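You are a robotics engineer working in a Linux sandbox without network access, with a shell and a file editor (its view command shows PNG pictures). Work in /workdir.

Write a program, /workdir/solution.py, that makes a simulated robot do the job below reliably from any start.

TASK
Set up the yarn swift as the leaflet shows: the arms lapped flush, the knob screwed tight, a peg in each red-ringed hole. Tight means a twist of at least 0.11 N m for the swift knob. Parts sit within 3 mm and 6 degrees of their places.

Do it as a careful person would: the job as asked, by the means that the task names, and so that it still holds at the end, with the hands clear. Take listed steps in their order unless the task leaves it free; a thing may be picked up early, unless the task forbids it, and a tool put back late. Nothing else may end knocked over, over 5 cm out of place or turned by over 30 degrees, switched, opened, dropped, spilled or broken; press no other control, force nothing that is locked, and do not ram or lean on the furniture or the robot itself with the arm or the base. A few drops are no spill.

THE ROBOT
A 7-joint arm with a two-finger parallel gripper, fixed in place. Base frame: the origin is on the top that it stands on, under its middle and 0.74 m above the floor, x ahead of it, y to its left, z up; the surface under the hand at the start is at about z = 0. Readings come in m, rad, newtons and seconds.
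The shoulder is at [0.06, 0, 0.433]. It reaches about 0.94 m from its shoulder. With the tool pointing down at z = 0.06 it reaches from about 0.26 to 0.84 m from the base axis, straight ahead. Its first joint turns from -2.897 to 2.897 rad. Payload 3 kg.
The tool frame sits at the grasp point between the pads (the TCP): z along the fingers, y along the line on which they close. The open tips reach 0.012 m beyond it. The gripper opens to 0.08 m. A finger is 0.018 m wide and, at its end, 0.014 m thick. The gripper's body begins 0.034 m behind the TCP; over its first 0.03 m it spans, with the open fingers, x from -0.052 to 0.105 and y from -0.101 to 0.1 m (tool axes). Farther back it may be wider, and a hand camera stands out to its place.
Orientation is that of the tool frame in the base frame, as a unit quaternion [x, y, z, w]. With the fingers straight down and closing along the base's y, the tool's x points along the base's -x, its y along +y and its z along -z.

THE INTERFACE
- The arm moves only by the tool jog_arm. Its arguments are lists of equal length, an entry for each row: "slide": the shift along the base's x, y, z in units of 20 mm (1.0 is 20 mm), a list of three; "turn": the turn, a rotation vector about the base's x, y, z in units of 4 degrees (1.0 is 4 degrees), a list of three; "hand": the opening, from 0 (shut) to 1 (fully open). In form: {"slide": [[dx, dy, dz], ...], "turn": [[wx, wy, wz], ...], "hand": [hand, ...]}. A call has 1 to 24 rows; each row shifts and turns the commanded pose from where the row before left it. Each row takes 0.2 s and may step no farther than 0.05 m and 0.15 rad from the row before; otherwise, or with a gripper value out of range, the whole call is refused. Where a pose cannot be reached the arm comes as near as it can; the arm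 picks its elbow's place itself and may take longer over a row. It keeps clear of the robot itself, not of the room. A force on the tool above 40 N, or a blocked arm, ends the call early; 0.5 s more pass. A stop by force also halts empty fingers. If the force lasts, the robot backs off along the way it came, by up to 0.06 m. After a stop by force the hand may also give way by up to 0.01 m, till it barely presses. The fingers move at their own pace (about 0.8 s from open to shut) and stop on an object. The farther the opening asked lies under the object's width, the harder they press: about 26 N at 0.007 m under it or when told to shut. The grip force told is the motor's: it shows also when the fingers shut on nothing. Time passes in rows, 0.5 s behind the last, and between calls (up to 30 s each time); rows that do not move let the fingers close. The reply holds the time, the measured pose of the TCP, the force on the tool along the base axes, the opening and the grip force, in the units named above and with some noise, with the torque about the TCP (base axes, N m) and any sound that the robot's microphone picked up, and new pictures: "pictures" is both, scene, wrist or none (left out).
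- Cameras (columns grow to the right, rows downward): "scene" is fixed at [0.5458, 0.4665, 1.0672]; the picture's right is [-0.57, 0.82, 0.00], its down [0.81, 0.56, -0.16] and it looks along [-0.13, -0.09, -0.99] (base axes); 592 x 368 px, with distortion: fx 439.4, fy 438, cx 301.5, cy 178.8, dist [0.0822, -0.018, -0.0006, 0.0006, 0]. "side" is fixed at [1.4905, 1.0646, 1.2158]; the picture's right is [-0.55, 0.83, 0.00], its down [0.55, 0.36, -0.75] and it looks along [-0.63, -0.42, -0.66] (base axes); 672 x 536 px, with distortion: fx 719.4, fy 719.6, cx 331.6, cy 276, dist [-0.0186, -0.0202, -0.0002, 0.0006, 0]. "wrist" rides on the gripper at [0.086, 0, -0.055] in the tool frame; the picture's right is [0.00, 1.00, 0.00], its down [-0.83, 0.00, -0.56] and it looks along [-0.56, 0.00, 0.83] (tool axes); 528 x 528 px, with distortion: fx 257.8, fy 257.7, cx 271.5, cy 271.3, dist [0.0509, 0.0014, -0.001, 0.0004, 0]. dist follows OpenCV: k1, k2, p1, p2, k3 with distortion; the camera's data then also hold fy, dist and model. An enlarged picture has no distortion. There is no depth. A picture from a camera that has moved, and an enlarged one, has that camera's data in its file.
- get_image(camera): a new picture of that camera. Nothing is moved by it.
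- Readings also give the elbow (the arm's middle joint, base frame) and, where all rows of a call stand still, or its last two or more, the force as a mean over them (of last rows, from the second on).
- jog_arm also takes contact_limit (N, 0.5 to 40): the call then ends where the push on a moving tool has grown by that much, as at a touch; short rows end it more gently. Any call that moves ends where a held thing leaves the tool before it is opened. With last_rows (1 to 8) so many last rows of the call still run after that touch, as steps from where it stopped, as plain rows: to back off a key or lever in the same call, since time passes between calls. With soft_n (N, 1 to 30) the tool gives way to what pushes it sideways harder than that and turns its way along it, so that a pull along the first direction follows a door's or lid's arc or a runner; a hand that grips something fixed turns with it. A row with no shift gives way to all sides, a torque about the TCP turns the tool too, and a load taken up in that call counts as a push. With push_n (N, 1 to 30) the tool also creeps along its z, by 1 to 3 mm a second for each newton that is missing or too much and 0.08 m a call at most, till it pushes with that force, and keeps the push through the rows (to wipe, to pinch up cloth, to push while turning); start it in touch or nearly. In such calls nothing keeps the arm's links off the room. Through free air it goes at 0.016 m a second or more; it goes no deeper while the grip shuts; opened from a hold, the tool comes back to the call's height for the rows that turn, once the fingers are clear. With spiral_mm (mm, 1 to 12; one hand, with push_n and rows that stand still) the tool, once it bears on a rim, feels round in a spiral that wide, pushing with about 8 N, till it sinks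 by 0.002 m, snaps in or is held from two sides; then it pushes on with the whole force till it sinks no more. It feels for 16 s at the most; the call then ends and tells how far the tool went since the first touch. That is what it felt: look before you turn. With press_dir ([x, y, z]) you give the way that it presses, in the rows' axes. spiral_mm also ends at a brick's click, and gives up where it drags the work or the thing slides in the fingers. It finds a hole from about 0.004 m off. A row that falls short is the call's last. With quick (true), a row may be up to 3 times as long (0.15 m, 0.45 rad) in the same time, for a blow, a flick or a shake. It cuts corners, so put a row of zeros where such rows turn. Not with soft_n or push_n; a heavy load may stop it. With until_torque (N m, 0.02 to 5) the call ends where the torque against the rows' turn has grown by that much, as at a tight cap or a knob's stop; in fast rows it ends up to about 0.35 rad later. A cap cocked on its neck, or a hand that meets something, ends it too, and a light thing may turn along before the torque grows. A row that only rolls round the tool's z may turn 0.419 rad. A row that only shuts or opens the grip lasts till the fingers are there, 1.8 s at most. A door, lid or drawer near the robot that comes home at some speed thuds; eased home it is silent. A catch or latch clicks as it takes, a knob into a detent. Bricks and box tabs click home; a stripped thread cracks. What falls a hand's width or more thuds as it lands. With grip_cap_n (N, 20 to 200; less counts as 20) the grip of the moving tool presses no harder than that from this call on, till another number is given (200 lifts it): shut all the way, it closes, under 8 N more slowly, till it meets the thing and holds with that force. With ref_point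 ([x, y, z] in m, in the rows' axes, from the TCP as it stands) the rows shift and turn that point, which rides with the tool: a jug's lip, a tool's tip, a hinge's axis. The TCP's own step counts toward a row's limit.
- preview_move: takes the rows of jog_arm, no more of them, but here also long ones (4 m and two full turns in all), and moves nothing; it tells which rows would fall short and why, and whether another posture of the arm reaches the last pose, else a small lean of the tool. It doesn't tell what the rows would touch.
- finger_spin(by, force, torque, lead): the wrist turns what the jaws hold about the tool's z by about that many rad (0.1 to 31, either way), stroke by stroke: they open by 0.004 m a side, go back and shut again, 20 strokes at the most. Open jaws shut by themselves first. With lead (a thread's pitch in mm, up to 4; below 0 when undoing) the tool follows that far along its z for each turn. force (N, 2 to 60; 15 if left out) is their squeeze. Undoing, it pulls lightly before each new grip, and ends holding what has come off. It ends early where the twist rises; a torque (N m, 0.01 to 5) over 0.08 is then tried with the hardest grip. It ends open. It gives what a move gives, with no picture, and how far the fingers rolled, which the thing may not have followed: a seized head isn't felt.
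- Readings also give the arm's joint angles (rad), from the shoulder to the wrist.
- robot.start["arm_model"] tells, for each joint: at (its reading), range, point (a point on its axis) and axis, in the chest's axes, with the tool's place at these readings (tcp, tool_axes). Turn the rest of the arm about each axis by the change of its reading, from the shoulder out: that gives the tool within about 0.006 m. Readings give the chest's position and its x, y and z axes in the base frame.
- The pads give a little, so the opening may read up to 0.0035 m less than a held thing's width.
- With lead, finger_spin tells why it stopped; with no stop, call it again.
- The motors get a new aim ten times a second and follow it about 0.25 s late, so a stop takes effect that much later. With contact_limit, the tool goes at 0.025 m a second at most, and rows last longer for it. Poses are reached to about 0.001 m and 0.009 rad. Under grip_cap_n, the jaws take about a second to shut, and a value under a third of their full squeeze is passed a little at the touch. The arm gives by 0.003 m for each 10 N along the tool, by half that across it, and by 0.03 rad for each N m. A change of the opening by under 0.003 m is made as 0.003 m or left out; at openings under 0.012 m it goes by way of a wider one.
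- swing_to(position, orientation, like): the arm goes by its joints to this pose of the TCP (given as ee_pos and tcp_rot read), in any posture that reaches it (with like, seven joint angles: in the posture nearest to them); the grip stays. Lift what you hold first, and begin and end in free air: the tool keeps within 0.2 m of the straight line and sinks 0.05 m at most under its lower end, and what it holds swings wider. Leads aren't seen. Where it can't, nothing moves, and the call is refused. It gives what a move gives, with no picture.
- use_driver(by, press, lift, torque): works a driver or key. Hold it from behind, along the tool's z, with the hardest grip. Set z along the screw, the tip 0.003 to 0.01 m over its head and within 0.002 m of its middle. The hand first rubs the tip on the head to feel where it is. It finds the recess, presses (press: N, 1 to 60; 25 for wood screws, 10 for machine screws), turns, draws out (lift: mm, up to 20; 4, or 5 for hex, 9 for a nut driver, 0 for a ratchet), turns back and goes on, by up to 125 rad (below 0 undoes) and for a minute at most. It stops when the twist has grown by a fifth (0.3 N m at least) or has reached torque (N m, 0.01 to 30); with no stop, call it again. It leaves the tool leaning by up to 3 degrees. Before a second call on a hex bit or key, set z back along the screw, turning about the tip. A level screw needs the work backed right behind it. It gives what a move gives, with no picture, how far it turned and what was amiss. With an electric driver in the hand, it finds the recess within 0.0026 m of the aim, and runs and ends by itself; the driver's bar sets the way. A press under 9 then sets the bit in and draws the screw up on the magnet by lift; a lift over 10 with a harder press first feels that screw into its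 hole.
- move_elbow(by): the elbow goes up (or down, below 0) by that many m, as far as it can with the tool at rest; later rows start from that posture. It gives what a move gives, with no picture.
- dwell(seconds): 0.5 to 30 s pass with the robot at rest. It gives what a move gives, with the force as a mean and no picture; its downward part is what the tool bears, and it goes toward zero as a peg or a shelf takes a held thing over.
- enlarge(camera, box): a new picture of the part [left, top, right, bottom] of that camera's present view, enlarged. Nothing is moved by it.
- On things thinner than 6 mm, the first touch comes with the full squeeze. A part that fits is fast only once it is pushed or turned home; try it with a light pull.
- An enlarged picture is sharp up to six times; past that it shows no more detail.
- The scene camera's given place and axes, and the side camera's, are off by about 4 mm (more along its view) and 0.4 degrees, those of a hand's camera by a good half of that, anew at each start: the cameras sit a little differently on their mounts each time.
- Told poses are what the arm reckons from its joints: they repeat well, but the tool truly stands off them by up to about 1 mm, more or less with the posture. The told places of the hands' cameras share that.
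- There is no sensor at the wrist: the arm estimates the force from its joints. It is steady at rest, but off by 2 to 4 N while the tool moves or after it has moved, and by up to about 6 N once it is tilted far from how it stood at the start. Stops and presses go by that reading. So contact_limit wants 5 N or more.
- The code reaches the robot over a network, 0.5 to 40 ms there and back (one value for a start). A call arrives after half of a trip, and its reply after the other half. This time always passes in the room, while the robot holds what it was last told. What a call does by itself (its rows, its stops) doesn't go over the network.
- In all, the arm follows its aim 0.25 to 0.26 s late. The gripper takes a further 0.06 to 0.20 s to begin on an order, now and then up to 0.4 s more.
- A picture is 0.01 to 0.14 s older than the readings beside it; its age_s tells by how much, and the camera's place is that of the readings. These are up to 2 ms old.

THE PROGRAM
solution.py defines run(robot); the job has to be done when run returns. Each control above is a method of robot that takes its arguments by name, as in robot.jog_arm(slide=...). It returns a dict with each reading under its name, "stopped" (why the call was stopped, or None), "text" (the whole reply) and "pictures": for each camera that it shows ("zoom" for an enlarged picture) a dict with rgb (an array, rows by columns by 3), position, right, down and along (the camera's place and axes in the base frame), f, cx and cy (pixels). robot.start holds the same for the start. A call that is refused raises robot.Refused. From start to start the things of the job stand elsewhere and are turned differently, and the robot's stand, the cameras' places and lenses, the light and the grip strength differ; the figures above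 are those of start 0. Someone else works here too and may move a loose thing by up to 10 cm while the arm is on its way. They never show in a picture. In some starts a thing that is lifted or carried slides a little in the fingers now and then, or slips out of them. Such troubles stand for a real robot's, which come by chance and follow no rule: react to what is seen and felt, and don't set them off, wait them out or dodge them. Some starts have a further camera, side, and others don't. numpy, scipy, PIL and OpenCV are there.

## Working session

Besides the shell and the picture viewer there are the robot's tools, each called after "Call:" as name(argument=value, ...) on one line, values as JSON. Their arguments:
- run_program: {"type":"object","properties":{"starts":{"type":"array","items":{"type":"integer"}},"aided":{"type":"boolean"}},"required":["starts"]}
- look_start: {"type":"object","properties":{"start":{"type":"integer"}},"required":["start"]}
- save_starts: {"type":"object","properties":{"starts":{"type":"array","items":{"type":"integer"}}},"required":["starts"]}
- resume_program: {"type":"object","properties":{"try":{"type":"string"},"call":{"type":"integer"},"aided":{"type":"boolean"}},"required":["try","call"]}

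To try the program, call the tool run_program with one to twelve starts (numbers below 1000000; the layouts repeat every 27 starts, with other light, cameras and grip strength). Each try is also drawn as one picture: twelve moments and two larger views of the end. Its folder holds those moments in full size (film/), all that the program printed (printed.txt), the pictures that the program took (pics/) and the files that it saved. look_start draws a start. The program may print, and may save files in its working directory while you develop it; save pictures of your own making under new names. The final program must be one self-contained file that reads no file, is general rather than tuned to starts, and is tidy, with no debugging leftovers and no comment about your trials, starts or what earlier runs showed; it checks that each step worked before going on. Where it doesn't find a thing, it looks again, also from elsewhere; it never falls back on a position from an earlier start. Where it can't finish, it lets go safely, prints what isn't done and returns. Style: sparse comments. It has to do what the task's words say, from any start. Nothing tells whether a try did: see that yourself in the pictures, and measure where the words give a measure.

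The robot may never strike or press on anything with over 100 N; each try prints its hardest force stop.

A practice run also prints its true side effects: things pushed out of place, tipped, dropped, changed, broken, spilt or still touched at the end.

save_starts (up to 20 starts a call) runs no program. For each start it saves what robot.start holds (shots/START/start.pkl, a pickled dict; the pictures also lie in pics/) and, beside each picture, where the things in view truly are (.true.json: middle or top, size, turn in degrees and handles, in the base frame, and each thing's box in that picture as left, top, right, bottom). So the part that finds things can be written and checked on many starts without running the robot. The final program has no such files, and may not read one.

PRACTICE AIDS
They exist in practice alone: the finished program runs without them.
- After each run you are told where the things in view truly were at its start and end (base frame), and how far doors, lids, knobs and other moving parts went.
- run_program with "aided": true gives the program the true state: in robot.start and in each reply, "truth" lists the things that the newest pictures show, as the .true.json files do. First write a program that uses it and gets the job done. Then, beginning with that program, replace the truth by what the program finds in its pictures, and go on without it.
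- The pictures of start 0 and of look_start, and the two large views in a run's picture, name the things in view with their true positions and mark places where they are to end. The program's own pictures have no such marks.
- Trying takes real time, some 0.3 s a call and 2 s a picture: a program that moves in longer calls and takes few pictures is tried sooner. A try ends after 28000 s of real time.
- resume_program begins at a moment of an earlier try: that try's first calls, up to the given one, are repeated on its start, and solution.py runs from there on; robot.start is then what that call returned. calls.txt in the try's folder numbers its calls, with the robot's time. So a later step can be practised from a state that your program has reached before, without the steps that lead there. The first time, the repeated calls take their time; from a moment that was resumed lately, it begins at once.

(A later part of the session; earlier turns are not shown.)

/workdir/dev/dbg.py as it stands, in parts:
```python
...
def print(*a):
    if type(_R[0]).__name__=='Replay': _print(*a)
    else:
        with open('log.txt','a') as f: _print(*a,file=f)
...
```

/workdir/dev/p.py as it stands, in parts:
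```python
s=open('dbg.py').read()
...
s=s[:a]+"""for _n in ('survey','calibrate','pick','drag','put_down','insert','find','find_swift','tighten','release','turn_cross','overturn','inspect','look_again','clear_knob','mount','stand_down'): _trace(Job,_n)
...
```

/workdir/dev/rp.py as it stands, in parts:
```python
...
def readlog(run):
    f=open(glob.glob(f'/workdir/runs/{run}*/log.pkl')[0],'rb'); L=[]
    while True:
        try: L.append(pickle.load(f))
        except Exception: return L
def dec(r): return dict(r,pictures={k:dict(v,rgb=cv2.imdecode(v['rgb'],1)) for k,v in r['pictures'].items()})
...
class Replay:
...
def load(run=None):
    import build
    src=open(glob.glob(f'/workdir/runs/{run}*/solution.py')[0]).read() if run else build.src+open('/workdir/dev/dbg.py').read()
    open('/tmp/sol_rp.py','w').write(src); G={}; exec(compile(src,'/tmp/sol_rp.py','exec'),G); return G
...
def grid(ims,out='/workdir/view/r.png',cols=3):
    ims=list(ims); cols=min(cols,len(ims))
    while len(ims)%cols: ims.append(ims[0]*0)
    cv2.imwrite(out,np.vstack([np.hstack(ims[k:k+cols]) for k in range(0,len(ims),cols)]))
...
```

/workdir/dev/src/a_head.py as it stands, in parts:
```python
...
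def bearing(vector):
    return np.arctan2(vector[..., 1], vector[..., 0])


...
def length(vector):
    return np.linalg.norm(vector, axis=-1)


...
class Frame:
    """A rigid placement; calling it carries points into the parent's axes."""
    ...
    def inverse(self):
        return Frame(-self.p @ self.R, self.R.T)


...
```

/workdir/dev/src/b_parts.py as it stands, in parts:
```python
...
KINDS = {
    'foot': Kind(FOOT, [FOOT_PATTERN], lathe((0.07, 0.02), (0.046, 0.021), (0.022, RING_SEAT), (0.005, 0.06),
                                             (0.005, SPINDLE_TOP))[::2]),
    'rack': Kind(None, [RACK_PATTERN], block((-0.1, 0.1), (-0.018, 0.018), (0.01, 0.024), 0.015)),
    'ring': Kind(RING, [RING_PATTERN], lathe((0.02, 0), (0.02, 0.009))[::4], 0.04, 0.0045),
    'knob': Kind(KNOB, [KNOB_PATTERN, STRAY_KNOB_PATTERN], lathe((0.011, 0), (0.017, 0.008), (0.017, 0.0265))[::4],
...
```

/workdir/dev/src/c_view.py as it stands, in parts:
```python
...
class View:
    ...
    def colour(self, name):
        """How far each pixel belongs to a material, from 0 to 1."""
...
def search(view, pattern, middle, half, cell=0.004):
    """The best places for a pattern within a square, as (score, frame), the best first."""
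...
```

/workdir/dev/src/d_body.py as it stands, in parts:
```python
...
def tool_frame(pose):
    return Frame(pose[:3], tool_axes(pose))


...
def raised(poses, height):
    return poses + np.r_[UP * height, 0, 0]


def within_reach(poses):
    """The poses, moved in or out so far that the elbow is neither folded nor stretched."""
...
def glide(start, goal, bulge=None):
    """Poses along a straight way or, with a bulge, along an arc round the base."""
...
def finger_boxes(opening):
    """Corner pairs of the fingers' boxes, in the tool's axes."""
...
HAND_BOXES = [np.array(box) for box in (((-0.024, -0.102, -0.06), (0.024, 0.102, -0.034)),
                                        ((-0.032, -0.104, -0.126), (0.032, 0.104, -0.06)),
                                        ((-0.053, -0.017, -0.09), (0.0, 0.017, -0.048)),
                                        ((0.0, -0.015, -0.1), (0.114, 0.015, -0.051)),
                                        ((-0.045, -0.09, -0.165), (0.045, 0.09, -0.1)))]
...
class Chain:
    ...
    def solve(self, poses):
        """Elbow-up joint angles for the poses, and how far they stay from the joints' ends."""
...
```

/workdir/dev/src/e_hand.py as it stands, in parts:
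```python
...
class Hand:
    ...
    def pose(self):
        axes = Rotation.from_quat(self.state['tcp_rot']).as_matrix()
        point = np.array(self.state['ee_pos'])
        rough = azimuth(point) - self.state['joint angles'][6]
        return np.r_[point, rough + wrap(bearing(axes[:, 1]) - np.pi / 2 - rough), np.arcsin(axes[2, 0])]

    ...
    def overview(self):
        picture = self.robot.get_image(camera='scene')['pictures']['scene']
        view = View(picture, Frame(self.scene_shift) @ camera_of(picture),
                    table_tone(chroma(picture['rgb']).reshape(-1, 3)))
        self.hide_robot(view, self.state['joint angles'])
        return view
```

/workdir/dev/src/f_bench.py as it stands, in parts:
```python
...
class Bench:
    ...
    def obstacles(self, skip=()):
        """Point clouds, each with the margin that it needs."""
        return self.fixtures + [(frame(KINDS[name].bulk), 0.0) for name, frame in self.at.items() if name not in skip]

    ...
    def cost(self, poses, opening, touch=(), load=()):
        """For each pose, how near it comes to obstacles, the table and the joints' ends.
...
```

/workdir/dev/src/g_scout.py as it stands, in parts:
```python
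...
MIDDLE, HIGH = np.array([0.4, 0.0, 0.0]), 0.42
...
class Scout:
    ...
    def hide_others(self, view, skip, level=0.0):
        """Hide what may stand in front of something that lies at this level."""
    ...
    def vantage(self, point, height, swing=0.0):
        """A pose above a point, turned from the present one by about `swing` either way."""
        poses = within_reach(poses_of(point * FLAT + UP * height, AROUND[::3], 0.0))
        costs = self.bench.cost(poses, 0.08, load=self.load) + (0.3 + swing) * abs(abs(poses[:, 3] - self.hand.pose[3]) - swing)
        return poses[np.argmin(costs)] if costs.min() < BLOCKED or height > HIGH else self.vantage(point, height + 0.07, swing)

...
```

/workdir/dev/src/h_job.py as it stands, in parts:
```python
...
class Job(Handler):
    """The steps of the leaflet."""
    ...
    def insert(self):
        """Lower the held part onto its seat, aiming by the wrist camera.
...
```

Call:
run_program(starts=[8,10,11,13,4,1,9,14,3,18,19,20], aided=true)

```text
start 8: the program ran to its end; ended at 819 s after 512 calls; force stops 0; side effects: none; picture: runs/022_start8/film.png
truly, at the start (base frame, m): swift foot middle [0.414, -0.325, 0.041], turned 50.0 degrees; thrust ring middle [0.222, -0.241, 0.005], turned 48.0 degrees; swift arm middle [0.331, -0.572, 0.009], turned 17.0 degrees; swift arm middle [0.317, -0.696, 0.009], turned 175.0 degrees; yarn peg middle [0.3, -0.107, 0.057], turned 90.0 degrees; yarn peg middle [0.3, -0.062, 0.057], turned 90.0 degrees; yarn peg middle [0.3, -0.017, 0.057], turned 90.0 degrees; yarn peg middle [0.3, 0.028, 0.057], turned 90.0 degrees; swift knob middle [0.252, 0.082, 0.014], turned -42.0 degrees; lantern cane middle [0.455, 0.22, 0.047], turned 90.0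 degrees; lantern cane middle [0.417, 0.22, 0.047], turned 90.0 degrees; lantern cane middle [0.379, 0.22, 0.047], turned 90.0 degrees; lantern cane middle [0.303, 0.22, 0.047], turned 90.0 degrees; lantern cane middle [0.265, 0.22, 0.047], turned 90.0 degrees; lantern ring middle [0.42, 0.35, 0.007], turned 90.0 degrees; knurled nut middle [0.28, 0.31, 0.009], turned 90.0 degrees
truly, at the end (base frame, m): swift foot middle [0.413, -0.327, 0.041], turned 47.0 degrees; thrust ring middle [0.412, -0.327, 0.045], turned 43.0 degrees; swift arm middle [0.412, -0.327, 0.058], turned 81.0 degrees; swift arm middle [0.412, -0.327, 0.058], turned 171.0 degrees; yarn peg middle [0.39, -0.465, 0.1], turned 62.0 degrees; yarn peg middle [0.435, -0.188, 0.1], turned 61.0 degrees; yarn peg middle [0.3, -0.017, 0.057], turned 90.0 degrees; yarn peg middle [0.3, 0.028, 0.057], turned 90.0 degrees; swift knob middle [0.413, -0.327, 0.082], turned -44.0 degrees; leaflet middle [-0.018, -0.451, 0.133], turned 94.0 degrees
Trouble('the peg 4 is nowhere to be seen')

start 10: the program ran to its end; ended at 712 s after 416 calls; force stops 0; side effects: none; picture: runs/022_start10/film.png
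truly, at the start (base frame, m): 
truly, at the end (base frame, m): swift foot middle [0.384, 0.29, 0.041], turned 172.0 degrees; thrust ring middle [0.385, 0.291, 0.045], turned 47.0 degrees; swift arm middle [0.384, 0.29, 0.058], turned -122.0 degrees; swift arm middle [0.384, 0.29, 0.058], turned 148.0 degrees; yarn peg middle [0.309, 0.171, 0.1], turned -123.0 degrees; yarn peg middle [0.459, 0.408, 0.1], turned 57.0 degrees; yarn peg middle [0.502, 0.215, 0.1], turned 146.0 degrees; yarn peg middle [0.266, 0.364, 0.1], turned 88.0 degrees; swift knob middle [0.384, 0.29, 0.082], turned 68.0 degrees; leaflet middle [0.116, 0.393, 0.133], turned 100.0 degrees

start 11: the program ran to its end; ended at 28 s after 24 calls; force stops 0; side effects: none; picture: runs/022_start11/film.png
truly, at the start (base frame, m): swift foot middle [0.364, -0.175, 0.041], turned 112.0 degrees; thrust ring middle [0.67, 0.014, 0.005], turned 3.0 degrees; swift arm middle [0.144, -0.276, 0.009], turned -38.0 degrees; swift arm middle [0.255, -0.273, 0.009], turned 133.0 degrees; yarn peg middle [0.631, 0.136, 0.057], turned 45.0 degrees; yarn peg middle [0.663, 0.168, 0.057], turned 45.0 degrees; yarn peg middle [0.695, 0.2, 0.057], turned 45.0 degrees; yarn peg middle [0.726, 0.232, 0.057], turned 45.0 degrees; swift knob middle [0.816, 0.115, 0.014], turned 17.0 degrees
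truly, at the end (base frame, m): swift foot middle [0.364, -0.175, 0.041], turned 112.0 degrees; thrust ring middle [0.67, 0.014, 0.005], turned 3.0 degrees; swift arm middle [0.144, -0.276, 0.009], turned -38.0 degrees; swift arm middle [0.255, -0.273, 0.009], turned 133.0 degrees; yarn peg middle [0.631, 0.136, 0.057], turned 45.0 degrees; yarn peg middle [0.663, 0.168, 0.057], turned 45.0 degrees; yarn peg middle [0.695, 0.2, 0.057], turned 45.0 degrees; yarn peg middle [0.726, 0.232, 0.057], turned 45.0 degrees; swift knob middle [0.816, 0.115, 0.014], turned 17.0 degrees
Trouble('there is no free way for the arm')

start 13: the program ran to its end; ended at 680 s after 374 calls; force stops 0; side effects: none; picture: runs/022_start13/film.png
truly, at the start (base frame, m): swift foot middle [0.439, -0.394, 0.041], turned 131.0 degrees; thrust ring middle [0.282, -0.1, 0.005], turned -110.0 degrees; swift arm middle [0.38, -0.657, 0.009], turned -16.0 degrees; swift arm middle [0.273, -0.797, 0.009], turned -176.0 degrees; yarn peg middle [0.35, -0.257, 0.057], turned 90.0 degrees; yarn peg middle [0.35, -0.212, 0.057], turned 90.0 degrees; yarn peg middle [0.35, -0.167, 0.057], turned 90.0 degrees; yarn peg middle [0.35, -0.122, 0.057], turned 90.0 degrees; swift knob middle [0.469, -0.091, 0.014], turned -160.0 degrees; leaflet middle [0.054, -0.455, 0.133], turned 90.0 degrees
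truly, at the end (base frame, m): swift foot middle [0.438, -0.394, 0.041], turned 129.0 degrees; thrust ring middle [0.438, -0.394, 0.045], turned -103.0 degrees; swift arm middle [0.437, -0.394, 0.058], turned -106.0 degrees; swift arm middle [0.438, -0.394, 0.058], turned -16.0 degrees; yarn peg middle [0.399, -0.529, 0.1], turned 74.0 degrees; yarn peg middle [0.476, -0.259, 0.1], turned 74.0 degrees; yarn peg middle [0.572, -0.433, 0.1], turned 164.0 degrees; yarn peg middle [0.303, -0.356, 0.1], turned 96.0 degrees; swift knob middle [0.438, -0.394, 0.082], turned -167.0 degrees; leaflet middle [0.054, -0.455, 0.133], turned 90.0 degrees

start 4: the program ran to its end; ended at 683 s after 378 calls; force stops 0; side effects: none; picture: runs/022_start4/film.png
truly, at the start (base frame, m): swift foot middle [0.359, 0.358, 0.041], turned -89.0 degrees; thrust ring middle [0.347, 0.195, 0.005], turned -3.0 degrees; swift arm middle [0.63, 0.322, 0.009], turned 63.0 degrees; swift arm middle [0.818, 0.332, 0.009], turned -83.0 degrees; yarn peg middle [0.207, 0.3, 0.057], turned 180.0 degrees; yarn peg middle [0.162, 0.3, 0.057], turned 180.0 degrees; yarn peg middle [0.117, 0.3, 0.057], turned 180.0 degrees; yarn peg middle [0.072, 0.3, 0.057], turned 180.0 degrees; swift knob middle [0.406, 0.501, 0.014], turned -88.0 degrees; lantern cane middle [-0.12, 0.455, 0.047], turned 180.0 degrees; lantern cane middle [-0.12, 0.417, 0.047], turned 180.0 degrees; lantern cane middle [-0.12, 0.379, 0.047], turned 180.0 degrees; lantern cane middle [-0.12, 0.341, 0.047], turned 180.0 degrees; lantern cane middle [-0.12, 0.303, 0.047], turned 180.0 degrees; lantern cane middle [-0.12, 0.265, 0.047], turned 180.0 degrees
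truly, at the end (base frame, m): swift foot middle [0.359, 0.357, 0.041], turned -90.0 degrees; thrust ring middle [0.359, 0.357, 0.045], turned 27.0 degrees; swift arm middle [0.359, 0.357, 0.058], turned 44.0 degrees; swift arm middle [0.359, 0.357, 0.058], turned -46.0 degrees; yarn peg middle [0.259, 0.259, 0.1], turned -134.0 degrees; yarn peg middle [0.459, 0.455, 0.1], turned -154.0 degrees; yarn peg middle [0.456, 0.256, 0.1], turned 135.0 degrees; yarn peg middle [0.262, 0.457, 0.1], turned -117.0 degrees; swift knob middle [0.359, 0.357, 0.082], turned -128.0 degrees

start 1: the program ran to its end; ended at 331 s after 236 calls; force stops 0; side effects: none; picture: runs/022_start1/film.png
truly, at the start (base frame, m): swift foot middle [0.563, 0.069, 0.041], turned -87.0 degrees; thrust ring middle [0.653, 0.329, 0.005], turned 136.0 degrees; swift arm middle [0.346, -0.088, 0.009], turned 123.0 degrees; swift arm middle [0.265, -0.192, 0.009], turned 147.0 degrees; yarn peg middle [0.631, 0.207, 0.057], turned 45.0 degrees; yarn peg middle [0.663, 0.239, 0.057], turned 45.0 degrees; yarn peg middle [0.695, 0.271, 0.057], turned 45.0 degrees; yarn peg middle [0.726, 0.303, 0.057], turned 45.0 degrees; swift knob middle [0.717, 0.17, 0.014], turned 177.0 degrees
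truly, at the end (base frame, m): swift foot middle [0.563, 0.069, 0.041], turned -87.0 degrees; thrust ring middle [0.563, 0.069, 0.045], turned 126.0 degrees; swift arm middle [0.562, 0.069, 0.058], turned -173.0 degrees; swift arm middle [0.563, 0.069, 0.058], turned 97.0 degrees; yarn peg middle [0.631, 0.207, 0.057], turned 45.0 degrees; yarn peg middle [0.663, 0.239, 0.057], turned 45.0 degrees; yarn peg middle [0.695, 0.271, 0.057], turned 45.0 degrees; yarn peg middle [0.726, 0.303, 0.057], turned 45.0 degrees; swift knob middle [0.813, 0.279, 0.014], turned -37.0 degrees; lantern cane middle [0.945, 0.356, 0.047], turned 45.0 degrees; lantern cane middle [0.972, 0.329, 0.047], turned 45.0 degrees; lantern cane middle [0.918, 0.383, 0.047], turned 45.0 degrees; lantern cane middle [0.891, 0.41, 0.047], turned 45.0 degrees; lantern cane middle [0.865, 0.437, 0.047], turned 45.0 degrees; lantern cane middle [0.838, 0.463, 0.047], turned 45.0 degrees
Trouble('there is no room to put the knob down')

start 9: the program ran to its end; ended at 734 s after 439 calls; force stops 0; side effects: none; picture: runs/022_start9/film.png
truly, at the start (base frame, m): 
truly, at the end (base frame, m): swift foot middle [0.482, -0.074, 0.041], turned 93.0 degrees; thrust ring middle [0.483, -0.074, 0.045], turned 72.0 degrees; swift arm middle [0.482, -0.074, 0.058], turned -166.0 degrees; swift arm middle [0.482, -0.074, 0.058], turned -75.0 degrees; yarn peg middle [0.346, -0.108, 0.1], turned 179.0 degrees; yarn peg middle [0.617, -0.039, 0.1], turned 180.0 degrees; yarn peg middle [0.26, 0.094, 0.057], turned 135.0 degrees; yarn peg middle [0.228, 0.125, 0.057], turned 135.0 degrees; swift knob middle [0.482, -0.074, 0.082], turned 165.0 degrees; potted geranium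 middle [-0.078, -0.488, 0.11], turned 45.0 degrees
Trouble('the peg 3 is nowhere to be seen')

start 14: the program ran to its end; ended at 626 s after 344 calls; force stops 0; side effects: none; picture: runs/022_start14/film.png
truly, at the start (base frame, m): swift foot middle [0.268, 0.365, 0.041], turned -158.0 degrees; thrust ring middle [0.409, 0.386, 0.005], turned 68.0 degrees; swift arm middle [0.297, 0.171, 0.009], turned -171.0 degrees; swift arm middle [0.317, 0.042, 0.009], turned -174.0 degrees; yarn peg middle [0.3, 0.593, 0.057], turned 90.0 degrees; yarn peg middle [0.3, 0.638, 0.057], turned 90.0 degrees; yarn peg middle [0.3, 0.683, 0.057], turned 90.0 degrees; yarn peg middle [0.3, 0.728, 0.057], turned 90.0 degrees; swift knob middle [0.411, 0.654, 0.014], turned -90.0 degrees; leaflet middle [0.033, 0.456, 0.133], turned 89.0 degrees
truly, at the end (base frame, m): swift foot middle [0.267, 0.363, 0.041], turned -159.0 degrees; thrust ring middle [0.267, 0.363, 0.045], turned 78.0 degrees; swift arm middle [0.267, 0.363, 0.058], turned -135.0 degrees; swift arm middle [0.267, 0.362, 0.058], turned -45.0 degrees; yarn peg middle [0.168, 0.264, 0.1], turned -136.0 degrees; yarn peg middle [0.366, 0.462, 0.1], turned 45.0 degrees; yarn peg middle [0.367, 0.264, 0.1], turned 134.0 degrees; yarn peg middle [0.168, 0.461, 0.1], turned 94.0 degrees; swift knob middle [0.267, 0.363, 0.082], turned -116.0 degrees; leaflet middle [0.033, 0.456, 0.133], turned 89.0 degrees

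start 3: the program ran to its end; ended at 734 s after 426 calls; force stops 0; side effects: none; picture: runs/022_start3/film.png
truly, at the start (base frame, m): swift foot middle [0.484, 0.024, 0.041], turned 153.0 degrees; thrust ring middle [0.696, 0.033, 0.005], turned -50.0 degrees; swift arm middle [0.36, -0.183, 0.009], turned -31.0 degrees; swift arm middle [0.225, -0.25, 0.009], turned 140.0 degrees; yarn peg middle [0.631, 0.136, 0.057], turned 45.0 degrees; yarn peg middle [0.663, 0.168, 0.057], turned 45.0 degrees; yarn peg middle [0.695, 0.2, 0.057], turned 45.0 degrees; yarn peg middle [0.727, 0.232, 0.057], turned 45.0 degrees; swift knob middle [0.689, -0.064, 0.014], turned 159.0 degrees; leaflet middle [0.323, 0.265, 0.133], turned 56.0 degrees
truly, at the end (base frame, m): swift foot middle [0.484, 0.023, 0.041], turned 154.0 degrees; thrust ring middle [0.484, 0.023, 0.045], turned -49.0 degrees; swift arm middle [0.484, 0.023, 0.058], turned 8.0 degrees; swift arm middle [0.484, 0.023, 0.058], turned 98.0 degrees; yarn peg middle [0.345, 0.002, 0.1], turned -166.0 degrees; yarn peg middle [0.622, 0.043, 0.1], turned 3.0 degrees; yarn peg middle [0.464, 0.161, 0.1], turned 43.0 degrees; yarn peg middle [0.504, -0.116, 0.1], turned 104.0 degrees; swift knob middle [0.484, 0.023, 0.082], turned 157.0 degrees; leaflet middle [0.323, 0.265, 0.133], turned 56.0 degrees

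start 18: the program ran to its end; ended at 843 s after 472 calls; force stops 0; side effects: none; picture: runs/022_start18/film.png
truly, at the start (base frame, m): swift foot middle [0.443, 0.384, 0.041], turned -130.0 degrees; thrust ring middle [0.39, 0.195, 0.005], turned -73.0 degrees; swift arm middle [0.675, 0.342, 0.009], turned -73.0 degrees; swift arm middle [0.815, 0.263, 0.009], turned -86.0 degrees; yarn peg middle [0.207, 0.3, 0.057], turned -180.0 degrees; yarn peg middle [0.162, 0.3, 0.057], turned -180.0 degrees; yarn peg middle [0.117, 0.3, 0.057], turned -180.0 degrees; yarn peg middle [0.072, 0.3, 0.057], turned -180.0 degrees; swift knob middle [0.258, 0.391, 0.014], turned 79.0 degrees; leaflet middle [0.436, -0.001, 0.133], turned 171.0 degrees
truly, at the end (base frame, m): swift foot middle [0.443, 0.384, 0.041], turned -130.0 degrees; thrust ring middle [0.444, 0.384, 0.045], turned 1.0 degrees; swift arm middle [0.443, 0.384, 0.058], turned 54.0 degrees; swift arm middle [0.443, 0.384, 0.058], turned -36.0 degrees; yarn peg middle [0.36, 0.271, 0.1], turned -127.0 degrees; yarn peg middle [0.527, 0.497, 0.1], turned -157.0 degrees; yarn peg middle [0.556, 0.301, 0.1], turned 96.0 degrees; yarn peg middle [0.331, 0.467, 0.1], turned -145.0 degrees; swift knob middle [0.443, 0.384, 0.082], turned 72.0 degrees

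start 19: the program ran to its end; ended at 688 s after 386 calls; force stops 0; side effects: none; picture: runs/022_start19/film.png
truly, at the start (base frame, m): swift foot middle [0.704, -0.095, 0.041], turned 127.0 degrees; thrust ring middle [0.606, 0.046, 0.005], turned -9.0 degrees; swift arm middle [0.695, -0.307, 0.009], turned -139.0 degrees; swift arm middle [0.822, -0.325, 0.009], turned -135.0 degrees; yarn peg middle [0.43, 0.065, 0.057], turned 135.0 degrees; yarn peg middle [0.398, 0.097, 0.057], turned 135.0 degrees; yarn peg middle [0.366, 0.129, 0.057], turned 135.0 degrees; yarn peg middle [0.334, 0.161, 0.057], turned 135.0 degrees; swift knob middle [0.489, -0.019, 0.014], turned 172.0 degrees; lantern cane middle [0.281, 0.38, 0.047], turned 135.0 degrees; lantern cane middle [0.308, 0.407, 0.047], turned 135.0 degrees; lantern cane middle [0.254, 0.353, 0.047], turned 135.0 degrees; lantern cane middle [0.227, 0.326, 0.047], turned 135.0 degrees; lantern cane middle [0.2, 0.299, 0.047], turned 135.0 degrees; lantern cane middle [0.173, 0.272, 0.047], turned 135.0 degrees; lantern ring middle [0.191, 0.474, 0.007], turned 135.0 degrees
truly, at the end (base frame, m): swift foot middle [0.704, -0.095, 0.041], turned 127.0 degrees; thrust ring middle [0.704, -0.096, 0.045], turned -5.0 degrees; swift arm middle [0.703, -0.095, 0.058], turned -158.0 degrees; swift arm middle [0.703, -0.095, 0.058], turned -68.0 degrees; yarn peg middle [0.573, -0.148, 0.1], turned -163.0 degrees; yarn peg middle [0.832, -0.041, 0.1], turned 28.0 degrees; yarn peg middle [0.756, -0.225, 0.1], turned 106.0 degrees; yarn peg middle [0.65, 0.034, 0.1], turned 137.0 degrees; swift knob middle [0.704, -0.095, 0.082], turned 164.0 degrees

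start 20: the program ran to its end; ended at 615 s after 353 calls; force stops 0; side effects: none; picture: runs/022_start20/film.png
truly, at the start (base frame, m): swift foot middle [0.488, 0.227, 0.041], turned -176.0 degrees; thrust ring middle [0.497, 0.414, 0.005], turned -175.0 degrees; swift arm middle [0.298, 0.307, 0.009], turned 80.0 degrees; swift arm middle [0.316, -0.024, 0.009], turned -158.0 degrees; yarn peg middle [0.35, 0.543, 0.057], turned 90.0 degrees; yarn peg middle [0.35, 0.588, 0.057], turned 90.0 degrees; yarn peg middle [0.35, 0.633, 0.057], turned 90.0 degrees; yarn peg middle [0.35, 0.678, 0.057], turned 90.0 degrees; swift knob middle [0.473, 0.69, 0.014], turned -160.0 degrees
truly, at the end (base frame, m): swift foot middle [0.488, 0.227, 0.041], turned -176.0 degrees; thrust ring middle [0.488, 0.227, 0.045], turned -175.0 degrees; swift arm middle [0.488, 0.226, 0.058], turned 68.0 degrees; swift arm middle [0.488, 0.226, 0.058], turned 158.0 degrees; yarn peg middle [0.435, 0.097, 0.1], turned 68.0 degrees; yarn peg middle [0.541, 0.356, 0.1], turned 68.0 degrees; yarn peg middle [0.618, 0.173, 0.1], turned 157.0 degrees; yarn peg middle [0.359, 0.28, 0.1], turned 86.0 degrees; swift knob middle [0.488, 0.227, 0.082], turned -164.0 degrees; leaflet middle [0.089, 0.377, 0.133], turned 103.0 degrees
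```

```bash
cd /workdir/dev; python3 st.py 022
```

```text
022_start1 |ring#45 |lower arm#77 |upper arm#119 SLID#146[22.2 0.1 30.8;29.8] |knob#161 MOVED(swift knob)#179 DROP#179[0.7168, 0.1704, 0.0933] Trying again: a part slipped out of the fingers find(knob)#182 find_swift()#199 |knob#207 inspect(knob)#207 put_down()#229 Trouble: there is no room to put the knob down Not done: there is no room to put the knob down. Not fitted: knob, peg 1, peg 2, peg 3, peg 4. put_down()#231 calls 236 t 330.6 cpu 46
022_start10 |ring#43 |lower arm#73 |upper arm#114 DROP#132[0.394, -0.0548, 0.1699] Trying again: a part slipped out of the fingers find(upper arm)#135 find_swift()#148 |upper arm#156 inspect(upper arm)#156 no-locate#163 look_again(upper arm)#163 find(upper arm)#163 SLID#200[32. 0.1 18.1;3.5] |knob#216 |peg 1#259 |peg 2#307 |peg 3#341 |peg 4#376 calls 416 t 711.7 cpu 69
022_start11 find(upper arm)#10 Trouble: there is no free way for the arm Not done: there is no free way for the arm. Not fitted: ring, lower arm, upper arm, knob, peg 1, peg 2, peg 3, peg 4. calls 24 t 28.3 cpu 4
022_start13 |ring#38 |lower arm#69 |upper arm#110 inspect(upper arm)#110 drag(upper arm)#119 find(upper arm)#139 |knob#198 |peg 1#235 |peg 2#270 |peg 3#303 |peg 4#334 calls 374 t 680.5 cpu 78
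022_start14 |ring#44 |lower arm#78 SLID#106[21.3 0.1 31.5;29.6] |upper arm#121 SLID#148[29. 0.1 22.;13.7] |knob#166 |peg 1#201 |peg 2#236 |peg 3#270 |peg 4#304 calls 344 t 625.9 cpu 64
022_start18 |ring#44 MOVED(thrust ring)#52 no-locate#54 look_again(ring)#55 find(ring)#55 |lower arm#106 |upper arm#147 inspect(upper arm)#147 drag(upper arm)#156 no-locate#167 look_again(upper arm)#168 find(upper arm)#168 inspect(upper arm)#181 drag(upper arm)#185 no-locate#197 look_again(upper arm)#198 find(upper arm)#198 inspect(upper arm)#212 drag(upper arm)#216 find(upper arm)#233 |knob#288 |peg 4#321 |peg 3#355 |peg 2#390 SLID#416[6.7 0.2 76.8;-3.9] |peg 1#431 calls 472 t 843.1 cpu 125
022_start19 |ring#51 |lower arm#81 |upper arm#121 inspect(upper arm)#121 drag(upper arm)#129 find(upper arm)#147 |knob#203 |peg 1#238 |peg 2#273 |peg 3#309 |peg 4#346 calls 386 t 687.9 cpu 78
022_start20 |ring#47 |lower arm#80 |upper arm#120 |knob#161 |peg 1#205 |peg 2#240 |peg 3#275 |peg 4#311 calls 353 t 615.4 cpu 52
022_start3 |ring#50 |lower arm#82 DROP#99[0.3316, -0.1651, 0.0705] Trying again: a part slipped out of the fingers find(lower arm)#102 find_swift()#116 |lower arm#123 DROP#140[0.3895, -0.2008, 0.0744] Trying again: a part slipped out of the fingers find(lower arm)#143 find_swift()#156 |lower arm#163 |upper arm#203 SLID#229[23.8 0. 28.1;24.8] |knob#246 |peg 1#282 |peg 2#316 |peg 4#352 |peg 3#388 calls 426 t 734.1 cpu 74
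022_start4 |ring#43 |lower arm#77 |upper arm#117 inspect(upper arm)#117 drag(upper arm)#127 find(upper arm)#147 |knob#198 SLID#219[-2. 0.1 20.;6.2] |peg 4#237 |peg 3#269 |peg 2#304 |peg 1#339 calls 378 t 682.6 cpu 72
022_start8 |ring#51 DROP#67[0.2375, -0.264, 0.1396] Trying again: a part slipped out of the fingers find(ring)#70 find_swift()#83 |ring#89 |lower arm#121 |upper arm#162 SLID#193[30.5 -0.3 15.;-0.5] |knob#205 |peg 1#253 |peg 2#285 |peg 4#320 look_again(peg 4)#334 look_again(peg 4)#359 find(peg 4)#359 no-identify#386 no-identify#424 no-identify#443 Trouble: the peg 4 is nowhere to be seen Not done: the peg 4 is nowhere to be seen. Not fitted: peg 3, peg 4. calls 512 t 818.5 cpu 64
022_start9 find(rack)#7 |ring#48 |lower arm#76 |upper arm#118 |knob#159 |peg 1#197 |peg 2#229 |peg 3#265 look_again(peg 3)#279 REACH#283 no-locate#300 look_again(peg 3)#301 find(peg 3)#301 no-identify#352 no-identify#371 Trouble: the peg 3 is nowhere to be seen Not done: the peg 3 is nowhere to be seen. Not fitted: peg 3, peg 4. calls 439 t 733.7 cpu 61
```

```bash
cd /workdir/dev; show(){ awk "/$2/{f=1} f" ../runs/$1/log.txt | cut -c1-210 | head -$3; }; show 022_start8 "mount..peg 3" 32; echo; show 022_start9 "mount..peg 3" 30; echo; show 022_start1 "pick..knob" 36; echo; cat ../runs/022_start11/log.txt | cut -c1-200
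```

```text
> mount['peg 3', 'peg 4'] #320 t581.0
 > pick['peg 4'] #320 t581.0
  plan peg 4 15.8 [0.3005 0.0288 0.0782 1.2217 0.2   ] cpu 2.0
  locate['peg 4'] #328 -> True [300.2  27.5   9. ] y90.1 t[0. 0.] truth [0.3, 0.028, 0.057] y90.0 t0 q[0.92, 0.93, 0.93, 0.93, 0.19, 0.14, 0.93, 0.14, 0.92] pose [0.3637 0.036  0.168  1.2179 0.1957] q3 -0.01
  locate['peg 4'] #331 -> True [300.2  27.4   9. ] y89.7 t[0. 0.] truth [0.3, 0.028, 0.057] y90.0 t0 q[0.85, 0.84, 0.85, 0.84, 0.1, 0.22, 0.85, 0.54, 0.24] pose [0.3129 0.0305 0.1232 1.2238 0.2036] q3 -0.176
   #333 t602.2 jog_arm [0.311, 0.0296, 0.117] F [0.4, 2.1, 2.1] op 0.0352 stopped in row 4: the force on the tool changed by as much as was asked; the commanded pos []  
  > look_again['peg 4'] #334 t604.7
   identify['peg 4'] #346 -> True [300.3  27.6   9. ] y108.7 t[0. 0.] up [0. 0. 1.] truth [0.3, 0.027, 0.057] y90.0 t0 q0.89
  plan peg 4 15.7 [0.3007 0.0286 0.0782 1.2217 0.2   ] cpu 2.1
  locate['peg 4'] #353 -> True [300.5  27.6   9. ] y104.2 t[0. 0.] truth [0.3, 0.027, 0.057] y90.0 t0 q[0.98] pose [0.3636 0.036  0.1687 1.2217 0.1966] q3 -0.026
  locate['peg 4'] #356 -> True [300.1  27.4   9. ] y117.3 t[0. 0.] truth [0.3, 0.027, 0.057] y90.0 t0 q[0.98] pose [0.3134 0.03   0.1233 1.2196 0.2011] q3 -0.197
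   #358 t637.9 jog_arm [0.3104, 0.0299, 0.1164] F [-1.4, 1.0, 1.1] op 0.0352 stopped in row 4: the force on the tool changed by as much as was asked; the commanded pos []  
  > look_again['peg 4'] #359 t640.4
   > find['peg 4'] #359 t640.4
    identify['peg 4'] #386 -> False none q0.11
    identify['peg 4'] #424 -> False none q0.12
    identify['peg 4'] #443 -> False none q0.19
, in pick
    elif self.grasp(name, choice):
         ~~~~~~~~~~^^^^^^^^^^^^^^
  File "solution.py", line 1296, in grasp
    self.look_again(name)
    ~~~~~~~~~~~~~~~^^^^^^
  File "solution.py", line 1666, in new
    try: r=old(self,*a,**k)
           ~~~^^^^^^^^^^^^^
  File "solution.py", line 1056, in look_again
    self.find(name)
    ~~~~~~~~~^^^^^^
  File "solution.py", line 1666, in new
    try: r=old(self,*a,**k)
           ~~~^^^^^^^^^^^^^

> mount['peg 3', 'peg 4'] #265 t510.9
 > pick['peg 3'] #265 t510.9
  plan peg 3 17.3 [ 0.2601  0.0931  0.0782 -0.5236  0.2   ] cpu 1.6
  locate['peg 3'] #273 -> True [260.   93.4   9. ] y135.0 t[0. 0.] truth [0.26, 0.094, 0.057] y135.0 t0 q[0.86, 0.86, 0.86, 0.86, 0.12, 0.5, 0.86, 0.26, 0.16] pose [ 0.3334  0.1269  0.1683 -0.5212  0.2004] q3 0
  locate['peg 3'] #276 -> True [259.4  93.5   9. ] y135.3 t[0. 0.] truth [0.26, 0.094, 0.057] y135.0 t0 q[0.89, 0.57, 0.89, 0.89, 0.2, 0.23, 0.89, 0.17, 0.27] pose [ 0.2759  0.1003  0.123  -0.5212  0.2004] q3 0
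   #278 t531.0 jog_arm [0.2734, 0.0992, 0.1168] F [0.6, -1.3, 1.7] op 0.035 stopped in row 4: the force on the tool changed by as much as was asked; the commanded pos []  
  > look_again['peg 3'] #279 t536.0
   #283 t542.1 jog_arm [0.3608, 0.141, 0.3092] F [-0.1, 0.5, -1.6] op 0.035 None ["out of reach, approached as far as the arm can: row 4 (row 4: the arm would meet the robot's body; short by 0.008 m and "]  [2.
   identify['peg 3'] #290 -> True [260.1  93.3   9. ] y129.7 t[0. 0.] up [0. 0. 1.] truth [0.26, 0.094, 0.057] y135.0 t0 q0.8
  plan peg 3 17.5 [ 0.261   0.0928  0.0782 -0.5236  0.2   ] cpu 2.2
  locate['peg 3'] #297 -> True [260.   93.8   9. ] y121.3 t[0. 0.] truth [0.26, 0.094, 0.057] y135.0 t0 q[0.98] pose [ 0.3336  0.1259  0.1684 -0.525   0.194 ] q3 0.01
  locate['peg 3'] #300 -> False [260.   93.8   9. ] y121.3 t[0. 0.] truth [0.26, 0.094, 0.057] y135.0 t0 q[0.0] pose [ 0.2753  0.0997  0.1229 -0.5225  0.2051] q3 0.202
  > look_again['peg 3'] #301 t573.2
   > find['peg 3'] #301 t573.2
    identify['peg 3'] #352 -> False none q0.08
    identify['peg 3'] #371 -> False none q0.17
n grasp
    pose = self.approach(name, grasps, choice, KINDS[name].opening)
  File "solution.py", line 1289, in approach
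    self.look_again(name)
    ~~~~~~~~~~~~~~~^^^^^^
  File "solution.py", line 1666, in new
    try: r=old(self,*a,**k)
           ~~~^^^^^^^^^^^^^
  File "solution.py", line 1056, in look_again
    self.find(name)
    ~~~~~~~~~^^^^^^
  File "solution.py", line 1666, in new
    try: r=old(self,*a,**k)
           ~~~^^^^^^^^^^^^^

> pick['knob'] #161 t216.3
 plan knob 7.1 [0.7164 0.1684 0.0203 1.9199 0.    ] cpu 0.7
 locate['knob'] #170 -> True [716.9 170.5   0. ] y-0.6 t[0. 0.] truth [0.717, 0.17, 0.014] y177.0 t0 q[1.0] pose [0.716  0.1684 0.1097 1.9162 0.0033] q3 0.023
 locate['knob'] #173 -> True [716.9 170.4   0. ] y1.8 t[0. 0.] truth [0.717, 0.17, 0.014] y177.0 t0 q[0.91] pose [0.7173 0.1706 0.0504 1.9162 0.0033] q3 0.024
   #179 MOVED swift knob [0.717, 0.17, 0.014] [0.779, 0.162, 0.014]
   #179 t241.9 jog_arm [0.7168, 0.1704, 0.0933] F [1.9, 0.7, -2.3] op 0.0 stopped in row 6: the held thing left the tool; the commanded pose is now the measured one []  
Trying again: a part slipped out of the fingers
> find['knob'] #182 t246.4
 identify['knob'] #199 -> True [778.7 161.8  27.9] y-121.8 t[ 0.1 -0.2] up [ 0.001  -0.0035 -1.    ] truth [0.779, 0.162, 0.014] y-29.0 t180 q0.83
> find_swift[] #199 t266.0
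 measure_foot[] #206 -> True [562.4  69.5   0. ] y2.5 t[0. 0.] truth [0.563, 0.069, 0.041] y-87.0 t0 q[0.97]
 measure_cross['lower arm'] #207 -> True [562.2  70.   48.9] y7.4 t[ 0.2 -0.9] truth [0.562, 0.069, 0.058] y-173.0 t0 q[0.04, 0.03, 0.05, 0.05, 0.04, 0.06, 0.12, 0.99, 0.99, 0.99, 0.13, 0.09, 0.04, 0.0, 0.02, 0
> pick['knob'] #207 t276.2
 plan knob 474.4 [0.7774 0.164  0.0178 2.0944 0.5   ] cpu 0.7
 > inspect['knob'] #207 t276.2
  locate['knob'] #214 -> True [778.7 162.1  27.9] y-116.4 t[ 0.1 -0.2] truth [0.779, 0.162, 0.014] y-29.0 t180 q[0.98] pose [ 0.7785  0.1619  0.1703  0.004  -0.004 ] q3 -0.016
 > turn_cross['knob'] #214 t286.4
  plan knob 474.4 [0.7774 0.1644 0.0178 2.0944 0.5   ] cpu 0.6
 plan knob 474.4 [0.7774 0.1644 0.0178 2.0944 0.5   ] cpu 0.6
 locate['knob'] #221 -> True [778.6 162.1  27.9] y-116.0 t[ 0.1 -0.2] truth [0.779, 0.162, 0.014] y-29.0 t180 q[0.97] pose [0.7773 0.1645 0.1076 2.0951 0.5017] q3 -0.04
 locate['knob'] #224 -> True [778.7 161.7  27.9] y-113.5 t[ 0.1 -0.2] truth [0.779, 0.162, 0.014] y-29.0 t180 q[0.97] pose [0.7774 0.1644 0.0471 2.0934 0.5014] q3 -0.054
> insert[] #229 t319.6
> put_down[] #229 t319.6
", line 1703, in _wk
    try: _work(s)
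         ~~~~~^^^
  File "solution.py", line 1604, in work
    self.persist(self.bring, 'knob')
    ~~~~~~~~~~~~^^^^^^^^^^^^^^^^^^^^
  File "solution.py", line 1584, in persist
    if step(*names):
       ~~~~^^^^^^^^
  File "solution.py", line 1535, in bring
    self.put_down()
    ~~~~~~~~~~~~~^^
  File "solution.py", line 1666, in new

  > survey[] #0 t0
   > find['upper arm'] #10 t10.0
e "solution.py", line 1042, in identify
    self.travel(self.vantage(centre, centre[2] + 0.15, swing))
    ~~~~~~~~~~~^^^^^^^^^^^^^^^^^^^^^^^^^^^^^^^^^^^^^^^^^^^^^^^
  File "solution.py", line 911, in travel
    up, across, down = self.bench.route(self.hand.pose, goal, max(self.hand.opening, self.hand.asked), self.load, sagged)
                       ~~~~~~~~~~~~~~~~^^^^^^^^^^^^^^^^^^^^^^^^^^^^^^^^^^^^^^^^^^^^^^^^^^^^^^^^^^^^^^^^^^^^^^^^^^^^^^^^^^
  File "solution.py", line 881, in route
    raise Trouble('there is no free way for the arm')
<run_path>.Trouble: there is no free way for the arm

Not done: there is no free way for the arm. Not fitted: ring, lower arm, upper arm, knob, peg 1, peg 2, peg 3, peg 4.
> stand_down[] #20 t19.5
calls 24 t 28.3 cpu 4
```

```bash
cd /workdir/dev; cat > snap.py <<'EOF'
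"""snap(run, n): Job of the current code, with the state that the run's own code had after call n (at next call)"""
import rp,pickle,os,io,contextlib,numpy as np,build
G=build.load(); globals().update(G)
np.set_printoptions(precision=3,suppress=True,linewidth=190)
def state(run,n):
    p=f'/tmp/snap_{run}_{n}.pkl'
    if not os.path.exists(p):
        O=rp.load(run); R=rp.Replay(run,O,n); jobs=[]; init=O['Job'].__init__
        def new(s,r): init(s,r); jobs.append(s)
        O['Job'].__init__=new; O['print']=lambda *a:0
        with contextlib.redirect_stdout(io.StringIO()):
            try: O['run'](R)
            except rp.End: pass
        j=jobs[0]; fr=lambda f:f and (f.p,f.R)
        pickle.dump(dict(start=R.start,at={k:fr(f) for k,f in j.at.items()},fix=j.bench.fixtures[2:],held=fr(j.held),plain={k:getattr(j,k) for k in ('holding','built','angle','racked','leaflets','room','arms_told_apart','hole')},
          hand={k:getattr(j.hand,k) for k in ('scene_shift','tone','asked','width')},state={k:v for k,v in j.hand.state.items() if k!='pictures'},shift=fr(j.hand.wrist_shift),truth=R.truth),open(p,'wb'))
    return pickle.load(open(p,'rb'))
class Rb:
    def __init__(s,start): s.start=start
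def snap(run,n):
    S=state(run,n); j=Job(Rb(S['start'])); j.at.update({k:Frame(*f) for k,f in S['at'].items()}); j.bench.fixtures+=S['fix']; j.held=S['held'] and Frame(*S['held'])
    vars(j).update(S['plain']); vars(j.hand).update(S['hand']); j.hand.state,j.hand.wrist_shift,j.truth=S['state'],Frame(*S['shift']),S['truth']; return j
def why(j,pose,opening,skip=()):
    b=j.bench; out=[f'spare {b.chain.solve(pose[None])[1][0]:.2f}']; f=tool_frame(pose); boxes=HAND_BOXES+finger_boxes(opening)
    names=['stand','base']+[f'fix{k}' for k in range(len(b.fixtures)-2)]+[n for n in b.at if n not in skip]
    for n,(c,m) in zip(names,b.obstacles(skip)):
        l=f.inverse()(c); g=[length(l-np.clip(l,*x)).min()-m for x in boxes]
        if min(g)<.012: out.append(f'{n}:box{np.argmin(g)} {min(g)*1000:.0f}')
    return ' '.join(out)
EOF
cat > q.py <<'EOF'
from snap import *
import sys
j=snap('022_start11',19)
print({k:(f.p,round(bearing(f.R[:,0]),2)) for k,f in j.at.items()}); print(j.hand.pose, [(len(c),c.mean(0)) for c,m in j.bench.fixtures])
L=rp.readlog('022_start11')
for k,(n,kw,r) in enumerate(L): print(k,n,r.get('ee_pos'),list(r['pictures']))
EOF
python3 q.py; python3 - <<'EOF'
import sys; sys.path.insert(0,'/workdir/dev')
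import rp,cv2
L=rp.readlog('022_start11')
ims=[rp.dec(r)['pictures']['scene']['rgb'][:,:,::-1] for n,kw,r in L if 'scene' in r['pictures']]
rp.grid(ims[:4],cols=2)
EOF
```

```text
{'foot': (array([ 0.372, -0.176,  0.   ]), np.float64(0.0)), 'rack': (array([0.688, 0.184, 0.   ]), np.float64(0.79)), 'peg 1': (array([0.6403, 0.1363, 0.009 ]), np.float64(0.79)), 'peg 2': (array([0.6721, 0.1681, 0.009 ]), np.float64(0.79)), 'peg 3': (array([0.7039, 0.1999, 0.009 ]), np.float64(0.79)), 'peg 4': (array([0.7357, 0.2317, 0.009 ]), np.float64(0.79)), 'lower arm': (array([ 0.264, -0.276,  0.   ]), np.float64(2.33)), 'ring': (array([0.676, 0.012, 0.   ]), np.float64(0.0)), 'knob': (array([0.824, 0.116, 0.   ]), np.float64(0.0))}
[ 0.4107 -0.1915  0.4206 -0.4972 -0.001 ] [(382, array([-0.0327,  0.0538,  0.1213])), (64, array([0.06 , 0.   , 0.175])), (316, array([0.3254, 0.2841, 0.1222]))]
0 start [0.3292, -0.3358, 0.3444] ['scene', 'wrist', 'side']
1 jog_arm [0.3286, -0.3356, 0.4195] []
2 get_image None ['scene']
3 jog_arm [0.3286, -0.3354, 0.4208] []
4 swing_to [0.4103, -0.2375, 0.4197] []
5 swing_to [0.4532, -0.1415, 0.4202] []
6 swing_to [0.4714, -0.0194, 0.4201] []
7 swing_to [0.458, 0.0815, 0.4197] []
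8 swing_to [0.4106, 0.1924, 0.4198] []
9 jog_arm [0.4112, 0.1911, 0.4196] []
10 get_image None ['scene']
11 get_image None ['scene']
12 jog_arm [0.411, 0.1911, 0.4208] []
13 swing_to [0.4479, 0.0983, 0.42] []
14 swing_to [0.4598, -0.0005, 0.4199] []
15 swing_to [0.4469, -0.0998, 0.4198] []
16 swing_to [0.4112, -0.1922, 0.4198] []
17 jog_arm [0.4107, -0.1915, 0.4206] []
18 get_image None ['scene']
19 get_image None ['wrist']
20 get_image None ['scene']
21 jog_arm [0.4107, -0.1914, 0.4205] []
22 jog_arm [0.4107, -0.1915, 0.4205] []
23 jog_arm [0.4105, -0.191, 0.5105] []
24 jog_arm [0.4107, -0.1913, 0.3498] []
```

View /workdir/view/r.png

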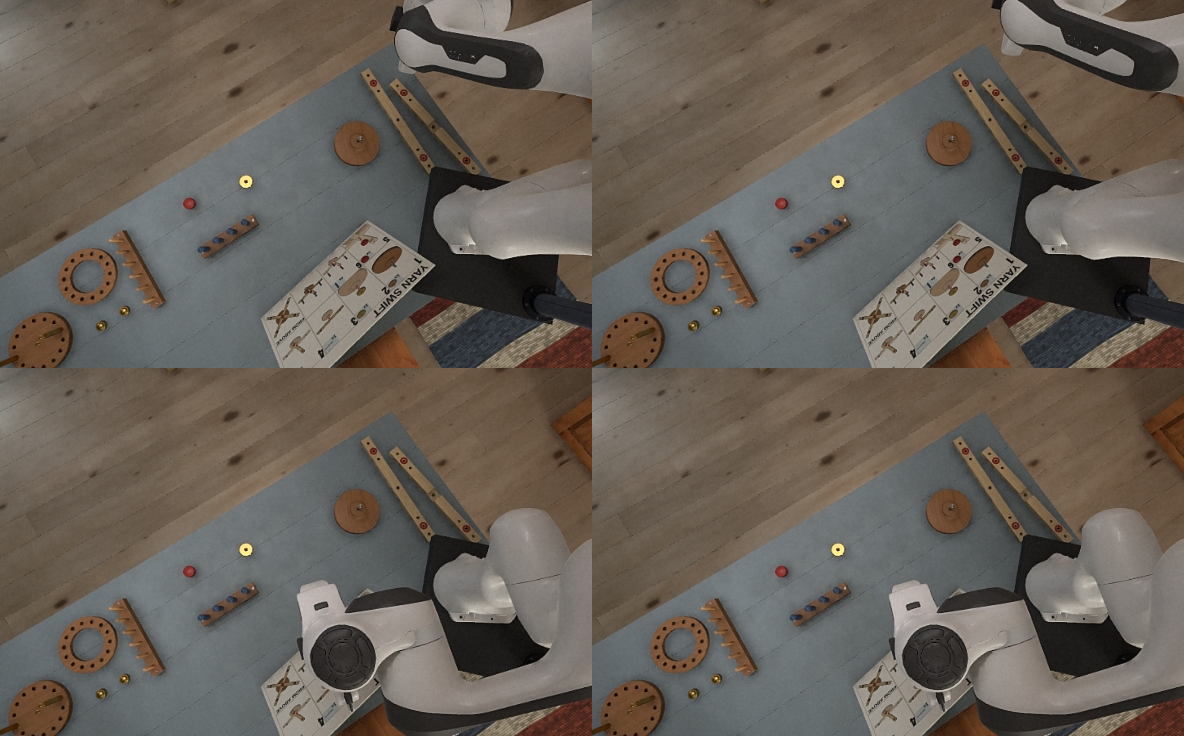

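```bash
cd /workdir/dev; cat > q.py <<'EOF'
from snap import *
import sys
j=snap('022_start11',18)
L=rp.readlog('022_start11')
class R2:
    def get_image(s,camera): return rp.dec(L[2][2])
j.hand.robot=R2(); st=j.hand.state; j.hand.state=L[1][2]
v=j.hand.overview(); j.hand.state=st
j.hide_others(v,[])
for pat in KINDS['upper arm'].patterns:
    print([(round(float(s),2),f.p,round(np.degrees(bearing(f.R[:,0])))) for s,f in search(v,pat,MIDDLE,0.9)])
cv2.imwrite('/workdir/view/r.png',cv2.resize(np.hstack([np.uint8(v.rgb[:,:,::-1]*(0.4+0.6*v.seen[...,None]))[:220,330:],np.uint8(np.dstack([v.colour('table'),v.colour('wood'),v.colour('reddish')])*255)[:220,330:]]),None,fx=2,fy=2))
c=np.array([0.152,-0.276,0.009])
g=j.vantage(c,0.159); print(g,why(j,g,0.08), j.bench.cost(g[None],0.08))
for h in (0.42,):
    a,b=(within_reach(raised(p,h-p[2])) for p in (j.hand.pose,g))
    for bu in (None,0,0.1): 
        w=glide(a,b,bu); print(bu,j.bench.cost(w,0.08), j.bench.chain.solve(w)[1])
    print(w)
EOF
python3 q.py
```

```text
[(0.59, array([ 0.152, -0.28 ,  0.   ]), 141), (0.16, array([-0.192,  0.216,  0.   ]), 176), (0.15, array([-0.052,  0.308,  0.   ]), 148), (0.14, array([-0.068,  0.232,  0.   ]), 12)]
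[(0.84, array([ 0.156, -0.28 ,  0.   ]), 140), (0.73, array([ 0.204, -0.324,  0.   ]), 140), (0.68, array([ 0.108, -0.248,  0.   ]), 141), (0.6, array([0.388, 0.228, 0.   ]), 60)]
[ 0.1624 -0.3071  0.159  -0.5236  0.    ] spare 0.10 [0.7667]
None [   0.0016    0.0035    0.0093    0.0297    0.1059    0.3873    1.3866    4.7377 1015.2194 1041.7541 1041.7582 1041.7616 1041.7637 1041.7645 1041.7636 1030.2369] [0.4834 0.4543 0.4272 0.4023 0.3796 0.3591 0.3409 0.325  0.3115 0.3004 0.2918 0.2856 0.282  0.2808 0.2821 0.2859]
0 [   0.0016    0.0022    0.0031    0.0048    0.0081    0.0158    0.0355    0.0911    0.2627    0.8221    2.4417    6.4268 1014.2005 1024.8094 1032.3516 1030.2369] [0.4834 0.4694 0.4555 0.4418 0.4281 0.4146 0.4012 0.3879 0.3747 0.3617 0.3487 0.3359 0.3232 0.3107 0.2983 0.2859]
0.1 [   0.0016    0.0006    0.0003    0.0002    0.0001    0.0001    0.0001    0.0001    0.0001    0.0001    0.0002    0.0006    0.003     0.0624    2.0724 1030.2369] [0.4834 0.5279 0.5708 0.6095 0.6411 0.6633 0.674  0.6718 0.6563 0.6278 0.5873 0.5368 0.4787 0.4155 0.3503 0.2859]
[[ 0.4107 -0.1915  0.42   -0.4972 -0.001 ]
 [ 0.4141 -0.217   0.42   -0.499  -0.0009]
 [ 0.4151 -0.2428  0.42   -0.5008 -0.0009]
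 [ 0.4129 -0.2681  0.42   -0.5025 -0.0008]
 [ 0.4071 -0.2921  0.42   -0.5043 -0.0007]
 [ 0.3974 -0.314   0.42   -0.506  -0.0007]
 [ 0.3837 -0.3329  0.42   -0.5078 -0.0006]
 [ 0.3662 -0.3481  0.42   -0.5095 -0.0005]
 [ 0.3452 -0.359   0.42   -0.5113 -0.0005]
 [ 0.3215 -0.3652  0.42   -0.5131 -0.0004]
 [ 0.2956 -0.3664  0.42   -0.5148 -0.0003]
 [ 0.2684 -0.3626  0.42   -0.5166 -0.0003]
 [ 0.2406 -0.3542  0.42   -0.5183 -0.0002]
 [ 0.2133 -0.3417  0.42   -0.5201 -0.0001]
 [ 0.1869 -0.3256  0.42   -0.5218 -0.0001]
 [ 0.1624 -0.3071  0.42   -0.5236  0.    ]]
```

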